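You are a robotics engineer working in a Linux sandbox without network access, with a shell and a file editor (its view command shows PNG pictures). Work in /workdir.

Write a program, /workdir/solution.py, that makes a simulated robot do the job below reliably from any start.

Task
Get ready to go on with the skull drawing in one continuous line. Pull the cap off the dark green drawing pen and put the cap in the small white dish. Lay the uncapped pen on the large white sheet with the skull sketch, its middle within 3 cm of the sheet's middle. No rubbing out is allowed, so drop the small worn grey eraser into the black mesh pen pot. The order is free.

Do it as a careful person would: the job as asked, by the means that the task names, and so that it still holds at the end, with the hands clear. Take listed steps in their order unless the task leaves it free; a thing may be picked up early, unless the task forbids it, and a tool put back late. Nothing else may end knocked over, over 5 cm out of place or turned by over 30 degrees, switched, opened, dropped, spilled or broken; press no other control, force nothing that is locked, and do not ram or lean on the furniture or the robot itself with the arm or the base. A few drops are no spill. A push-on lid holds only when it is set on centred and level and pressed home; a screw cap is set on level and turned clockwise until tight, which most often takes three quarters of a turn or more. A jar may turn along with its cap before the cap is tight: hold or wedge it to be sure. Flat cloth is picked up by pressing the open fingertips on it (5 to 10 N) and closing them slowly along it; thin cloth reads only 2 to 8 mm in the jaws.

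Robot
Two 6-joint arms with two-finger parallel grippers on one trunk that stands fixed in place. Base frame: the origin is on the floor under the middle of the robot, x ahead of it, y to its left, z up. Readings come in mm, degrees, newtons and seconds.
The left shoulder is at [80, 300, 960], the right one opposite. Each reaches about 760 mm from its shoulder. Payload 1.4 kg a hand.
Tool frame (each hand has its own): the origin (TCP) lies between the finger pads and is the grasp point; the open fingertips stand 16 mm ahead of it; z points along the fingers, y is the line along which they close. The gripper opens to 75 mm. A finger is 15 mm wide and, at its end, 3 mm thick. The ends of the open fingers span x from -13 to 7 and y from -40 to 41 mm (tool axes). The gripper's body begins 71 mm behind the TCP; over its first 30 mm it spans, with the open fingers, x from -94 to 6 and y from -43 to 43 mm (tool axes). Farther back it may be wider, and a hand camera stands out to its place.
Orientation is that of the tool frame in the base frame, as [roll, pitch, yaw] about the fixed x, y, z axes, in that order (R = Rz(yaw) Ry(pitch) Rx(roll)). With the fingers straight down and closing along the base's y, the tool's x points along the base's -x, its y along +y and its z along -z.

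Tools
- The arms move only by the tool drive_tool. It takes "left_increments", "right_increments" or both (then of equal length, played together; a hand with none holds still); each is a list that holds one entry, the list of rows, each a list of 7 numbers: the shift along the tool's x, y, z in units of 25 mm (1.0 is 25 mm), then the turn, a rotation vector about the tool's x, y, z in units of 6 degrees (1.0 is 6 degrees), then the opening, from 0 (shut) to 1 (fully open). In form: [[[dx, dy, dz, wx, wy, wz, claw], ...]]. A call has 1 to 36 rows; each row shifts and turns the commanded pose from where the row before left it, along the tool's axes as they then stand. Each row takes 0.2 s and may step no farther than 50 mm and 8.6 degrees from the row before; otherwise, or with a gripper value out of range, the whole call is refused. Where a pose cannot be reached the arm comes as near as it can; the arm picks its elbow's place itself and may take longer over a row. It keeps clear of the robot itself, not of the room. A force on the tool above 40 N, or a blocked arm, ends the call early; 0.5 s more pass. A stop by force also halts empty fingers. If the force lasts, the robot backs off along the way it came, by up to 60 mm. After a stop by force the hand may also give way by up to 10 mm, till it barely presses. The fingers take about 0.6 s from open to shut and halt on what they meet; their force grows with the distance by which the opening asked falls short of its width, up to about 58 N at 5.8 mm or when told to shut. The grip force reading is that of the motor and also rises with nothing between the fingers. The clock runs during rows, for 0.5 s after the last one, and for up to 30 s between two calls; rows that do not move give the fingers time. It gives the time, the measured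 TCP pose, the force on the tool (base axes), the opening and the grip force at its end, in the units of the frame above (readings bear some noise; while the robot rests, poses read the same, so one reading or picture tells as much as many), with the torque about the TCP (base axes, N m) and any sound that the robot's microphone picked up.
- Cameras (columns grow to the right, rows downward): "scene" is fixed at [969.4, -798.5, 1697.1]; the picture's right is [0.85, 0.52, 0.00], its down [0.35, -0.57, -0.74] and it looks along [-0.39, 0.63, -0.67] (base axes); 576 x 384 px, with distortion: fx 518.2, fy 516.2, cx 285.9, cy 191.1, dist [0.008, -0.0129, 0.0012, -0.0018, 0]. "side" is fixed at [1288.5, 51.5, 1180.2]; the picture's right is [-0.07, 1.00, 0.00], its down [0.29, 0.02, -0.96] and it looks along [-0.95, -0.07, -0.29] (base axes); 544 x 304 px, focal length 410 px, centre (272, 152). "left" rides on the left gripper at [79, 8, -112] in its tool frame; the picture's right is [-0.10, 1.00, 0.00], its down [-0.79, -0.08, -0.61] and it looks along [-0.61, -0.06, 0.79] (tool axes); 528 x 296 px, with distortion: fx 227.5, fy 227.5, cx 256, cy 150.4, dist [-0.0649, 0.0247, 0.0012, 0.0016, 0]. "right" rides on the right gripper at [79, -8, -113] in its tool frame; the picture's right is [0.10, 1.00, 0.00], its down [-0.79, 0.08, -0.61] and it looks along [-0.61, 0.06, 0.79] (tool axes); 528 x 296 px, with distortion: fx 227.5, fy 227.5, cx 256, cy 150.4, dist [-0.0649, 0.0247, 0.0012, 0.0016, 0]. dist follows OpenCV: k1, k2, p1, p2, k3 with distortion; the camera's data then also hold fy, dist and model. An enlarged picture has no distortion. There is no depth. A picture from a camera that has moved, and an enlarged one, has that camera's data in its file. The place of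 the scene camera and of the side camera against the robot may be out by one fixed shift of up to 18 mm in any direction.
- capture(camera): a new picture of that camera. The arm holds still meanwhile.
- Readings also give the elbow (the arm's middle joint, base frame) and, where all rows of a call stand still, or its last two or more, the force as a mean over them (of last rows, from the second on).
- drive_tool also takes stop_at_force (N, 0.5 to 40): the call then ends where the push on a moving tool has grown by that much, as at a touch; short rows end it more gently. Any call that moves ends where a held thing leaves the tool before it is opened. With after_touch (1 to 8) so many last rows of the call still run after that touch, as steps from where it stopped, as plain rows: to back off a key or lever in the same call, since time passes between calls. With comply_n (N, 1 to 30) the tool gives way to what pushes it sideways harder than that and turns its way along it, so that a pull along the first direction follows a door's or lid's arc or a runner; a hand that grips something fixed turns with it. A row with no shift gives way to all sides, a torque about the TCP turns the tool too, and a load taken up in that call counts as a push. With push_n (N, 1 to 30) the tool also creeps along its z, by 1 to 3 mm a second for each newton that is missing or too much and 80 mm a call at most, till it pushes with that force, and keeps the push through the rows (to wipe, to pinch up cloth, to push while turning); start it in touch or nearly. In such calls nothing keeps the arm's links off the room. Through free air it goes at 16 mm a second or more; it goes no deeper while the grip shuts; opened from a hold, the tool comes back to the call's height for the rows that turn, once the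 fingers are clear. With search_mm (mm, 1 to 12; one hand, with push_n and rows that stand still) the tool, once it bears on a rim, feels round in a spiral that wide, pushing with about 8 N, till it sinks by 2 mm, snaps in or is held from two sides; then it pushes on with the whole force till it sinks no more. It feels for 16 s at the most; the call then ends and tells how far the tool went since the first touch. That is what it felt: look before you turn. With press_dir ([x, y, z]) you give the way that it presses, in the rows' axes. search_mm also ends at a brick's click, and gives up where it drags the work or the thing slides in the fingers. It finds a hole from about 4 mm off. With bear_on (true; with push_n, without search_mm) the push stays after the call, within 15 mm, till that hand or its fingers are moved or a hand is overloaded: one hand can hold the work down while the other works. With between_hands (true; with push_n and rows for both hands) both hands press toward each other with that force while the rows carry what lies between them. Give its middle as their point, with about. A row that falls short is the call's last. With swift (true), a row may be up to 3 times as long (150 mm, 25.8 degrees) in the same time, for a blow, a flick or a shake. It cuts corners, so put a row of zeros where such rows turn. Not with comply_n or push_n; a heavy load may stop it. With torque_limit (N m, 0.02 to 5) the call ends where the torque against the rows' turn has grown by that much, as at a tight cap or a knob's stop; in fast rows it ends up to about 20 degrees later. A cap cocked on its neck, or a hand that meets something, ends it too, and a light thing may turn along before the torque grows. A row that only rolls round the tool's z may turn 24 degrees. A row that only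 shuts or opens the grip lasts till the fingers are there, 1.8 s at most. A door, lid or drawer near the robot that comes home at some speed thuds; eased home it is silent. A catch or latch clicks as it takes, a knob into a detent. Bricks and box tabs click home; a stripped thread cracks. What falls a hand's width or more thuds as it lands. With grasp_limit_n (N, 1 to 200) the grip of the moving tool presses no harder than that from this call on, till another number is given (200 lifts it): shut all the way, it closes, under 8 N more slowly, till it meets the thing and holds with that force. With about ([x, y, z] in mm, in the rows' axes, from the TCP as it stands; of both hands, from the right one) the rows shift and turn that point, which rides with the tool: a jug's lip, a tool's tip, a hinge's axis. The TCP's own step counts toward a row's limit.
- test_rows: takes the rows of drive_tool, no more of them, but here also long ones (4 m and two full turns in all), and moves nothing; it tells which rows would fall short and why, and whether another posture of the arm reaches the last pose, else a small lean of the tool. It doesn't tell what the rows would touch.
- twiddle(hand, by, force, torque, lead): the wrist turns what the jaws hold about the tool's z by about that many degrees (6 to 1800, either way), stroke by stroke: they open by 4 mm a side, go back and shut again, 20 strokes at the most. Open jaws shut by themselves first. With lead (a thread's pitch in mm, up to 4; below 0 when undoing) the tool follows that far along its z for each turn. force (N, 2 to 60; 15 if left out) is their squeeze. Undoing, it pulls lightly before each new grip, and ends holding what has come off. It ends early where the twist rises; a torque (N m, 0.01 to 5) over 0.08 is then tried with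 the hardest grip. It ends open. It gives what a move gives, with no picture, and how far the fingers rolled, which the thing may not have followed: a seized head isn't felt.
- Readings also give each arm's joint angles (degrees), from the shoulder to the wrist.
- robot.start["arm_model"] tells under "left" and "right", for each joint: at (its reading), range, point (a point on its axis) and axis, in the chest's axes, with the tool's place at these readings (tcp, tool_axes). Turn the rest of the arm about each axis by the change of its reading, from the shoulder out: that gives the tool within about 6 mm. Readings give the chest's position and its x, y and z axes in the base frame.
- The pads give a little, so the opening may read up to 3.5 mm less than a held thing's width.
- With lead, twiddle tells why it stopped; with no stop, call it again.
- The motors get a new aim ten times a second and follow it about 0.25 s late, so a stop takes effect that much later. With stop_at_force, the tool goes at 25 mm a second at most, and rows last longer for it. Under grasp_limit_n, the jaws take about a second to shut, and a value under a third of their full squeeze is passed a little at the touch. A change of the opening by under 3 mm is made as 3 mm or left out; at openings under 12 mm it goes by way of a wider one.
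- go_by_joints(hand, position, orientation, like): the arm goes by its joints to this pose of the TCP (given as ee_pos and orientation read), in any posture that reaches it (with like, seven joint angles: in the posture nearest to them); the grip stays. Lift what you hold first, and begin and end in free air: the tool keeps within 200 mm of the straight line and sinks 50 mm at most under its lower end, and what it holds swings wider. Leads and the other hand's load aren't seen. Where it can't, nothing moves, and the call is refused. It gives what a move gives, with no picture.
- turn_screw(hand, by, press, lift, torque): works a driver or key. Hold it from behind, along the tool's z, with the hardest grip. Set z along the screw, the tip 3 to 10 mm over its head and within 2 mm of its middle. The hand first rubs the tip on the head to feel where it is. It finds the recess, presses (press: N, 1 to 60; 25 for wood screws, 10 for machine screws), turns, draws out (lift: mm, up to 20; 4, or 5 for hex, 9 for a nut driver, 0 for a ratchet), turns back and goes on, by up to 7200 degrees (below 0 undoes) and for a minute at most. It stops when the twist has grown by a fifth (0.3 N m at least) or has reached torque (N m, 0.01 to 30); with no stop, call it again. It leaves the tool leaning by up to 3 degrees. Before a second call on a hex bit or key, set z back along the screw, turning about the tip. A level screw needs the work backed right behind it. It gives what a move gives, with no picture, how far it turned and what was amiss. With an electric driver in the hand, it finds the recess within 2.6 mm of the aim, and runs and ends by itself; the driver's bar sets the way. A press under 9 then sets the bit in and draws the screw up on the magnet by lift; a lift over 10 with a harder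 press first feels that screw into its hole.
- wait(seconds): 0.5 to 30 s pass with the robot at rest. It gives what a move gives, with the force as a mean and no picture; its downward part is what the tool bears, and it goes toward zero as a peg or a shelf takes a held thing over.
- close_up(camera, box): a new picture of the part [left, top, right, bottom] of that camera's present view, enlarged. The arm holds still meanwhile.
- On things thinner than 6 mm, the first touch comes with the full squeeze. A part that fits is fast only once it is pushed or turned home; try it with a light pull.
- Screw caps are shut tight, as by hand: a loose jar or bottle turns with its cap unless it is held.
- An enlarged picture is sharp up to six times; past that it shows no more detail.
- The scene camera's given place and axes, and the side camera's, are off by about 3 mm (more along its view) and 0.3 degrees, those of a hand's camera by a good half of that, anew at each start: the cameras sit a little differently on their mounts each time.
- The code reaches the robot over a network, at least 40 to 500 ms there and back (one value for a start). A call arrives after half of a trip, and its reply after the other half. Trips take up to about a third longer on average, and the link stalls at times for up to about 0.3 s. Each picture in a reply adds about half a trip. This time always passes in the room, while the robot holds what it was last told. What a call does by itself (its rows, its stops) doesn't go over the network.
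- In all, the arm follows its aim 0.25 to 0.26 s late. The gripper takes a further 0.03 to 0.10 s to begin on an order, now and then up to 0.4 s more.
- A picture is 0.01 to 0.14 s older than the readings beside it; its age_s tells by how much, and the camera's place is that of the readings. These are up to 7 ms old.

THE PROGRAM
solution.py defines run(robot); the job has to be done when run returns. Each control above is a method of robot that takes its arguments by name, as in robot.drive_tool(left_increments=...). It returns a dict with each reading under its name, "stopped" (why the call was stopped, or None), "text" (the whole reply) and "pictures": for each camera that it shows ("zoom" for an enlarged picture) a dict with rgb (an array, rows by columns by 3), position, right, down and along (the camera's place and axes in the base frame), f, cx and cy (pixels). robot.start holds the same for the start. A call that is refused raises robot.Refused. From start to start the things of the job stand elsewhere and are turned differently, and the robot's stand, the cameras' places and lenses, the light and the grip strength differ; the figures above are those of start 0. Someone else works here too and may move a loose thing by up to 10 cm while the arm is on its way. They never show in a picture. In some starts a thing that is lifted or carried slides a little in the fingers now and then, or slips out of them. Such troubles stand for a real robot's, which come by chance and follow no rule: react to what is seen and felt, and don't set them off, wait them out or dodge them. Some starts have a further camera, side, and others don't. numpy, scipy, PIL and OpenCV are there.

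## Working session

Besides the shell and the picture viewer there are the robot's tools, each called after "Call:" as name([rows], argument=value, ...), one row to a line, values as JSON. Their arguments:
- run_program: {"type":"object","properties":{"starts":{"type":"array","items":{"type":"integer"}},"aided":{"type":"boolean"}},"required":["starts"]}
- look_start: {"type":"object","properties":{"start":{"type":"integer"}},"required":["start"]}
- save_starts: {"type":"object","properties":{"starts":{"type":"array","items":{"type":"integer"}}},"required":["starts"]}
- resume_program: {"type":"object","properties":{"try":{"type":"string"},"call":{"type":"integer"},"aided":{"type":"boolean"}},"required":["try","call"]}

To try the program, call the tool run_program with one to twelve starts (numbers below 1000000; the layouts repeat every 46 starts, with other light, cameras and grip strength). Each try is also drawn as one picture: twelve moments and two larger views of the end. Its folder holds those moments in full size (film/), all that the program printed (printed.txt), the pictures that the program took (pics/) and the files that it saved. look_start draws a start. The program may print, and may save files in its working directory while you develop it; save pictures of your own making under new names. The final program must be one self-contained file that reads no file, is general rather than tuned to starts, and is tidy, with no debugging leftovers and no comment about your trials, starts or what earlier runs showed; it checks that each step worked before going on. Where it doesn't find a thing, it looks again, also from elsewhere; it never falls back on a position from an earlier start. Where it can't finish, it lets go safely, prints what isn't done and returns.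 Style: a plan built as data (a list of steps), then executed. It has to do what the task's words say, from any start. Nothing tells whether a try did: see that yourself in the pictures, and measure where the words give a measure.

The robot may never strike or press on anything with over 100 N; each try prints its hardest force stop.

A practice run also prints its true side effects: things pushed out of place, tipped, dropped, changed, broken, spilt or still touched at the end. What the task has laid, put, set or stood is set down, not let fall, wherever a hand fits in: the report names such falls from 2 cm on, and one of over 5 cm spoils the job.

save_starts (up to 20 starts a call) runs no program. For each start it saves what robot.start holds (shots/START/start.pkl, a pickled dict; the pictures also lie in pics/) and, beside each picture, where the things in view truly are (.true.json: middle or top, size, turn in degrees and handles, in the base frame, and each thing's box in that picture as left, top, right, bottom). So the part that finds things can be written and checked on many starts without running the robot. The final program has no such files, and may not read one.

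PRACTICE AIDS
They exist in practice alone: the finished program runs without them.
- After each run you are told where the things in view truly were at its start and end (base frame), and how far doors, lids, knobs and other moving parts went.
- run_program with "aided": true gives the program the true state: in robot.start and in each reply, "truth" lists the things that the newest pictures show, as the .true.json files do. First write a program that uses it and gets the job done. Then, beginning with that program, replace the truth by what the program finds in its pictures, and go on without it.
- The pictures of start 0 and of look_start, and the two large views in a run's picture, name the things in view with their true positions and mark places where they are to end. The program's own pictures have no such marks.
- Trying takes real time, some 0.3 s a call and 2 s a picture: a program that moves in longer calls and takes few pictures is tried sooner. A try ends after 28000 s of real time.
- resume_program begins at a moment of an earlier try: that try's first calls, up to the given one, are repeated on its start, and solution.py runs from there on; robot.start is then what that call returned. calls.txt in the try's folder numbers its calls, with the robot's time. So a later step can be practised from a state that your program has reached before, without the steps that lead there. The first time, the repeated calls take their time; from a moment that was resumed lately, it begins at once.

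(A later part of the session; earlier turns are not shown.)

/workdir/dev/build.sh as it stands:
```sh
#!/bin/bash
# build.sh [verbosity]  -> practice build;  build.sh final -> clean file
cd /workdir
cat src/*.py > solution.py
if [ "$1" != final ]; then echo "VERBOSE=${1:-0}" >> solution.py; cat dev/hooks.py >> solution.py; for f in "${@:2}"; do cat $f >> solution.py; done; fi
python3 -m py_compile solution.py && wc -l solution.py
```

```bash
cd /workdir && cat src/b_vision.py
```

```text
# ---------------------------------------------------------------------------- pictures

def colour_maps(warmth, redness, green):
    """How well each pixel suits each kind of thing, from 0 to 1.

    Warmth (red over blue) and redness (red over green) are logarithms, and 0 for white. They are set
    against the wood nearby, since a sheen can take half of its colour away.
    """
    wood = np.float32((warmth > 0.3) & (redness > 0.16) & (green > 3.3))

    def widely(image):
        small = cv2.resize(image, None, fx=1 / 8, fy=1 / 8, interpolation=cv2.INTER_AREA)
        return cv2.resize(cv2.GaussianBlur(small, (0, 0), 3), image.shape[::-1])

    def on_wood(channel, usual):
        usual = np.median(channel[wood > 0]) if wood.mean() > 0.02 else usual
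        return (widely(channel * wood) + 0.05 * usual) / (widely(wood) + 0.05)

    plain = 1 - warmth / on_wood(warmth, 0.7)
    grey = ramp(1 - redness / on_wood(redness, 0.31), 0.33, 0.6)
    light = green - on_wood(green, np.median(green) - 0.9)
    greenness = 0.43 * warmth - redness
    inky = np.maximum(ramp(light, 0.45, 0.05), ramp(greenness, 0.06, 0.12))
    maps = {
        "wood": (plain < 0.38) & (plain > -0.7) & (light > -1.1),
        "pale": grey * ramp(light, -1.0, -0.5),
        "bright": grey * ramp(light, -0.05, 0.3),
        "dark": ramp(plain, 0.25, 0.6) * ramp(light, 0.6, 0.25),
        "green": np.maximum(ramp(plain, 0.3, 0.65) * inky, ramp(light, -0.95, -1.3)),
        "greenness": greenness * ramp(plain, 0.25, 0.55) * ramp(light, 0.7, 0.4),
    }
    return {name: np.float32(value) for name, value in maps.items()}


class View:
    """One picture, freed of distortion, with its camera. An enlarged one needs to be told the camera's white."""

    def __init__(self, picture, white=None):
        self.position = np.array(picture["position"], float)
        axes = np.array([picture["right"], picture["down"], picture["along"]], float).T
        self.axes = Rotation.from_matrix(axes).as_matrix()
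        self.focal = np.array([picture["f"], picture.get("fy") or picture["f"]])
        self.centre = np.array([picture["cx"], picture["cy"]]) - 0.5
        rgb = np.asarray(picture["rgb"], np.float32)
        self.size = rgb.shape[1::-1]
        self.clear = np.ones(rgb.shape[:2], np.float32)
        if picture.get("dist") is not None:
            lens = np.diag([*self.focal, 1.0])
            lens[:2, 2] = self.centre
            maps = cv2.initUndistortRectifyMap(lens, np.array(picture["dist"], float), None, lens,
                                               self.size, cv2.CV_32FC1)
            rgb = np.clip(cv2.remap(rgb, *maps, cv2.INTER_CUBIC, borderMode=cv2.BORDER_REPLICATE), 0, 255)
            self.clear = cv2.remap(self.clear, *maps, cv2.INTER_NEAREST)
        self.tone = np.log(rgb @ np.float32([0.5, 1, 1]) + 10)
        red, green, blue = np.moveaxis(np.log(cv2.GaussianBlur(rgb, (0, 0), 0.7) + 4), -1, 0)
        hues = np.dstack([red - blue, red - green])
        self.white = np.percentile(hues[green > np.percentile(green, 15)], 8, axis=0) if white is None else white
        self.maps = colour_maps(*np.moveaxis(np.float32(hues - self.white), -1, 0), green)

    def moved(self, position, axes):
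        view = copy.copy(self)
        view.position, view.axes = position, axes
        return view

    def pixels(self, points):
        local = (points - self.position) @ self.axes
        depth = local[..., 2]
        return self.centre + self.focal * local[..., :2] / np.maximum(depth, 1.0)[..., None], depth

    def rays(self, pixels):
        flat = (pixels - self.centre) / self.focal
        return np.concatenate([flat, np.ones_like(flat[..., :1])], -1)

    def hit(self, rays, height=DESK):
        rays = rays @ self.axes.T
        return self.position + rays * (height - self.position[2]) / np.minimum(rays[..., 2:], -1e-3)

    def footprint(self, points):
        """How many mm of the desk one pixel covers at these points, the long way."""
        away = points - self.position
        return (away @ self.axes[:, 2]) / self.focal[0] * length(away) / np.maximum(-away[..., 2], 1.0)

    def hide(self, parts, margin):
        """Mark what lies behind these convex point sets as not seen."""
        for part in parts:
            pixels, depth = self.pixels(part)
            if np.sum(depth > 20) > 2:
                hull = cv2.convexHull(np.int32(np.clip(pixels[depth > 20], -5000, 5000)))
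                width = 2 * margin * self.focal[0] / np.median(depth[depth > 20])
                cv2.fillConvexPoly(self.clear, hull, 0)
                cv2.polylines(self.clear, [hull], True, 0, max(1, round(width)))

    def without(self, parts, margin):
        view = copy.copy(self)
        view.clear = self.clear.copy()
        view.hide(parts, margin)
        return view

    def sample(self, image, points):
        return cv2.remap(image, np.float32(self.pixels(points)[0]), None, cv2.INTER_LINEAR)

    def mean(self, colour, points):
        """Mean of a colour map at those of the points that are in sight."""
        values, clear = (self.sample(image, points[None]) for image in (self.maps[colour], self.clear))
        return np.sum(values * clear) / max(clear.sum(), 1)

    def from_above(self, images, low, high, step, height=DESK, coarsest=9.0):
        """The images laid out on a level plane (rows along y), and where they are seen."""
        x, y = np.meshgrid(np.arange(low[0], high[0], step), np.arange(low[1], high[1], step))
        points = np.dstack([x, y, np.full_like(x, height)])
        pixels, depth = self.pixels(points)
        pixels = np.float32(pixels)
        seen = cv2.remap(self.clear, pixels, None, cv2.INTER_NEAREST)
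        seen *= (depth > 20) & (self.footprint(points) < coarsest)
        return [cv2.remap(image, pixels, None, cv2.INTER_LINEAR) for image in images], seen

    def grain(self, low, high):
        """The wood's grain seen from above at 1 mm a pixel, and where there is any."""
        bare = cv2.erode(self.maps["wood"], np.ones((5, 5)))
        (tone, bare), seen = self.from_above([self.tone, bare], low, high, 1.0, coarsest=5.0)
        mask = np.float32(bare > 0.9) * seen

        def smooth(image, sigma):
            return cv2.GaussianBlur(image * mask, (0, 0), sigma) / (cv2.GaussianBlur(mask, (0, 0), sigma) + 1e-3)

        tone = tone - smooth(tone, 5.0)
        detail = smooth(tone, 1.2)
        return np.clip(detail / np.sqrt(smooth(detail * detail, 10.0) + 2e-5), -2, 2) * mask, mask


# ---------------------------------------------------------------------------- finding things

NUDGE = 140.0             # how far from its last spot a thing is still taken for the same


@dataclass
class Sighting:
    spot: np.ndarray      # x, y, yaw
    match: float          # colour inside the outline less colour round it; 1 at best
    seen: float           # share of the outline that is in sight
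    view: View


def fit_outline(view, name, spot):
    """Move the thing's outline from spot to where it suits the picture best."""
    shape = SHAPES[name]
    points, splits = shape.points, np.cumsum([len(part) for part in shape.parts])[:-1]
    pixels, depth = view.pixels(placed(points, spot))
    low, high = pixels.min(0), pixels.max(0)
    if depth.min() < 25 or np.any(high < 0) or np.any(low > view.size):
        return Sighting(spot, 0.0, 0.0, view)
    per_mm = view.focal[0] / depth.mean()
    border = (2 * shape.margin + 12) * per_mm
    zoom = min(230 / (np.max(high - low) + 2 * border), 1.6 / per_mm)
    low = low - border
    size = np.int32((high + border - low) * zoom) + 1
    crop = np.c_[zoom * np.eye(2), -zoom * low]
    clear = cv2.warpAffine(view.clear, crop, size).ravel() > 0.5
    colour = cv2.warpAffine(view.maps[shape.colour], crop, size).ravel()
    band = max(2, round(2 * shape.margin * per_mm * zoom))

    def rate(at):
        corners = np.int32((view.pixels(placed(points, at))[0] - low) * zoom * 16)
        hulls = [cv2.convexHull(part) for part in np.split(corners, splits)]
        label = np.zeros(size[::-1], np.uint8)
        cv2.polylines(label, hulls, True, 1, band, cv2.LINE_8, 4)
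        for hull in hulls:
            cv2.fillConvexPoly(label, hull, 2, cv2.LINE_8, 4)
        around, inside = label.ravel() == 1, label.ravel() == 2
        seen = [np.sum(zone & clear) / max(zone.sum(), 1) for zone in (inside, around)]
        if min(seen) < 0.2:
            return Sighting(at, 0.0, 0.0, view)
        return Sighting(at, colour[inside & clear].mean() - colour[around & clear].mean(), np.mean(seen), view)

    best = rate(np.array(spot, float))
    if not best.seen:
        return best
    radius = length(points[:, :2]).max()
    for step in shape.margin * np.array([1.2, 0.6, 0.3, 0.15, 0.07]):
        ahead = direction(best.spot[2])
        moves = [ahead, np.cross(UP, ahead)]
        if shape.lying or name == "sheet":
            moves.append(np.degrees(UP / radius))
        for _ in range(5):
            before = best
            for move, sign in itertools.product(moves, (1, -1)):
                best = max(best, rate(best.spot + sign * step * move), key=lambda s: s.match)
            if best is before:
                break
    return best


def round_seeds(view, colour, radius, height, count=3):
    """Places where a disc of this colour stands out from what is round it."""
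    step = min(4.0, radius / 6)
    (image,), seen = view.from_above([view.maps[colour]], *REGION, step, DESK + height)
    ticks = np.arange(-1.7 * radius // step, 1.7 * radius // step + 2) * step
    apart = np.hypot(*np.meshgrid(ticks, ticks)) / radius
    core, band = apart < 0.9, (apart > 1.2) & (apart < 1.7)
    score = cv2.filter2D((image - 0.5) * seen, -1, np.float32(core / core.sum() - band / band.sum()))
    seeds = []
    for _ in range(count):
        _, value, _, at = cv2.minMaxLoc(score)
        if value > 0.25:
            seeds.append(np.r_[REGION[0] + step * np.array(at), 0.0])
        cv2.circle(score, at, round(1.5 * radius / step), 0, -1)
    return seeds


def rod_seeds(view, name):
    """Ways to lay the pen or its cap over each green streak."""
    sigma = np.clip(view.focal[0] / (view.position[2] - DESK), 0.6, 2.0)
    greenness = cv2.GaussianBlur(view.maps["greenness"] * view.clear, (0, 0), sigma)
    (image,), seen = view.from_above([greenness], *REGION, 1.5, DESK + 6)
    mask = cv2.morphologyEx(np.uint8(image * seen > 0.055), cv2.MORPH_CLOSE, np.ones((5, 5)))
    count, labels, stats, _ = cv2.connectedComponentsWithStats(mask)
    ends = SHAPES[name].points[:, 0].min(), SHAPES[name].points[:, 0].max()
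    seeds = []
    for label in sorted(range(1, count), key=lambda k: -stats[k, cv2.CC_STAT_AREA])[:5]:
        points = REGION[0] + 1.5 * np.argwhere(labels == label)[:, ::-1]
        if len(points) < 50:
            continue
        middle = points.mean(0)
        axes = np.linalg.svd(points - middle, full_matrices=False)[2]
        along, across = axes @ (points - middle).T
        if across.std() > 8 or not 0.3 < np.ptp(along) / (ends[1] - ends[0]) < 2.2:
            continue
        for sign in (1,) if name == "cap" else (1, -1):
            yaw = np.degrees(np.arctan2(*(sign * axes[0])[::-1]))
            shifts = [(sign * along).min() - ends[0], (sign * along).max() - ends[1]]
            for shift in shifts if np.ptp(shifts) > 25 else [np.mean(shifts)]:
                seeds.append(np.r_[middle + shift * sign * axes[0], yaw])
    return seeds


def sheet_seeds(view):
    """Ways to lay the sheet into the corners of the largest white patch."""
    (image,), seen = view.from_above([view.maps["bright"]], *REGION, 4.0)
    mask = cv2.morphologyEx(np.uint8(image * seen > 0.5), cv2.MORPH_OPEN, np.ones((7, 7)))
    outlines = cv2.findContours(mask, cv2.RETR_EXTERNAL, cv2.CHAIN_APPROX_SIMPLE)[0]
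    if not outlines:
        return []
    outline = cv2.approxPolyDP(max(outlines, key=cv2.contourArea), 3, True)
    corners = np.c_[REGION[0] + 4.0 * outline[:, 0], np.zeros(len(outline))]
    seeds = []
    for start, end in zip(corners, np.roll(corners, -1, 0)):
        if length(end - start) < 150:
            continue
        along = (end - start) / length(end - start)
        inward = np.cross(UP, along) * np.sign(np.cross(along, corners.mean(0) - start)[2])
        yaw = np.degrees(np.arctan2(along[1], along[0]))
        for (side, depth), extra in ((SHEET_SIZE, 0), (SHEET_SIZE[::-1], 90)):
            for middle in (start + along * side / 2, end - along * side / 2):
                seed = middle + inward * depth / 2 + (yaw + extra) * UP
                if all(length(seed[:2] - other[:2]) > 25 for other in seeds):
                    seeds.append(seed)
    return seeds


def seeds_for(view, name):
    if SHAPES[name].lying:
        return rod_seeds(view, name)
    if name == "sheet":
        return sheet_seeds(view)
    return round_seeds(view, *{"eraser": ("bright", 12, 7), "dish": ("bright", 43, 24), "pot": ("dark", 39, 4)}[name])


def convincing(name, sighting, expected):
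    """Whether a sighting is the thing; less will do at the very spot where it is expected."""
    view, spot, shape = sighting.view, sighting.spot, SHAPES[name]
    if sighting.seen < 0.4 or sighting.match < shape.match[0 if expected else 1]:
        return False
    if name == "cap" and rod_length(sighting) > 85:
        return False
    if shape.lying:
        (first, _), (last, _), _ = shape.wall
        back = combinations(np.linspace(max(first, -30), last, 12), (-2, 0, 2), [shape.middle + 3]).T
        return view.mean("greenness", placed(back, spot)) > 0.045
    if name == "eraser":
        return (view.mean("bright", placed(ring(5) + 8 * UP, spot)) > 0.6
                and (expected or view.mean("wood", placed(ring(30), spot)) > 0.45))
    return True


def eraser_yaw(sighting, yaws):
    """Which of the yaws suits the edge of the eraser's top face best."""
    view, middle = sighting.view, sighting.spot[:2]
    (tone, bright), _ = view.from_above([view.tone, view.maps["bright"]], middle - 24, middle + 24, 0.5, DESK + 8.5)
    face = np.float32(bright * ramp(np.abs(tone - np.median(tone[40:56, 40:56])), 0.2, 0.04))

    def rate(yaw):
        corners = np.int32(np.round(2 * ERASER_FACE @ turn(UP, yaw)[:2, :2].T)) + 36
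        pattern = cv2.fillConvexPoly(np.zeros((73, 73), np.float32), corners, 1)
        return cv2.matchTemplate(face, pattern, cv2.TM_CCOEFF_NORMED).max()

    return max(yaws, key=rate)


def find_in(view, name, last=None, within=None):
    """The best sighting of a thing in one picture, or None; with within, only one so close to its last spot."""
    def near(spot, reach=within or NUDGE):
        return (last is not None and length(spot[:2] - last[:2]) < reach
                and not (within and name.endswith("pen") and abs(wrap(spot[2] - last[2])) > 90))

    def good(sighting):
        return (convincing(name, sighting, near(sighting.spot, 15))
                and (near(sighting.spot) or not within and sighting.seen > SHAPES[name].seen))

    sightings = [] if last is None else [fit_outline(view, name, last)]
    either_way = name == "capped pen" and not within
    if either_way or not (sightings and sightings[0].match > 0.75 and good(sightings[0])):
        sightings += [fit_outline(view, name, seed) for seed in seeds_for(view, name) if near(seed) or not within]
    best = max(filter(good, sightings), key=lambda s: s.match + 0.3 * s.seen, default=None)
    if best and name == "eraser":
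        best.spot[2] = eraser_yaw(best, last[2] + np.arange(-24, 25, 3) if within else np.arange(0, 360, 4))
    return best


def shows_place(view, name, spot):
    """Whether the view would show the thing well if it were at spot."""
    away = view.position - [*spot[:2], DESK]
    return away[2] > 0.4 * length(away) and fit_outline(view, name, spot).seen > 0.7


def shows_gone(view, name, spot):
    """Whether the view shows the place well, and nothing there that is like the thing."""
    nearest, trace = fit_outline(view, name, spot), 0.15 if SHAPES[name].lying else 0.3
    return shows_place(view, name, spot) and (nearest.match < trace or length(nearest.spot[:2] - spot[:2]) > 25)


def rod_length(sighting):
    """How many mm the dark green runs on, unbroken, along a pen's axis."""
    view, reach = sighting.view, 130
    strip = combinations(range(-reach, reach + 1), (-2, -1, 0, 1, 2), [6.3]).T
    green = view.sample(view.maps["green"], placed(strip, sighting.spot).reshape(-1, 5, 3)).max(1) > 0.5
    gaps = np.flatnonzero(np.convolve(green, np.ones(5), "same") == 0)
    return gaps[gaps >= reach].min(initial=2 * reach) - gaps[gaps <= reach].max(initial=0) - 5


def shows_eraser(pot):
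    """Whether a patch of the pot's floor is much lighter than the rest of it."""
    view, patches = pot.view, placed(disc(28)[:, None] + disc(6) + 8 * UP, pot.spot)
    light, clear = (view.sample(image, patches).mean(1) for image in (np.exp(view.tone), view.clear))
    light = light[clear > 0.9]
    return light.size > 0 and light.max() > 1.6 * np.median(light)


def shows_cap(dish):
    """Whether something dark green shows through the dish's rim."""
    opening = placed(disc(38) + 28 * UP, dish.spot)
    return dish.view.mean("green", opening) > 0.07 and dish.view.mean("greenness", opening) > 0.005
```

```bash
cd /workdir && dev/build.sh final && awk 'length>120' solution.py | wc -l && grep -n -i -E "truth|VERBOSE|trace\.txt|open\(|pickle|debug|start [0-9]" solution.py; python3 -m pyflakes solution.py 2>&1 | head; cp solution.py dev/final_v2.py; rm -rf dev/src_v2; cp -r src dev/src_v2; cat dev/score.py | head -40
```

```text
1539 solution.py
0
python3.13: No module named pyflakes
"""print a short verdict from the truth in the last logged pictures"""
```

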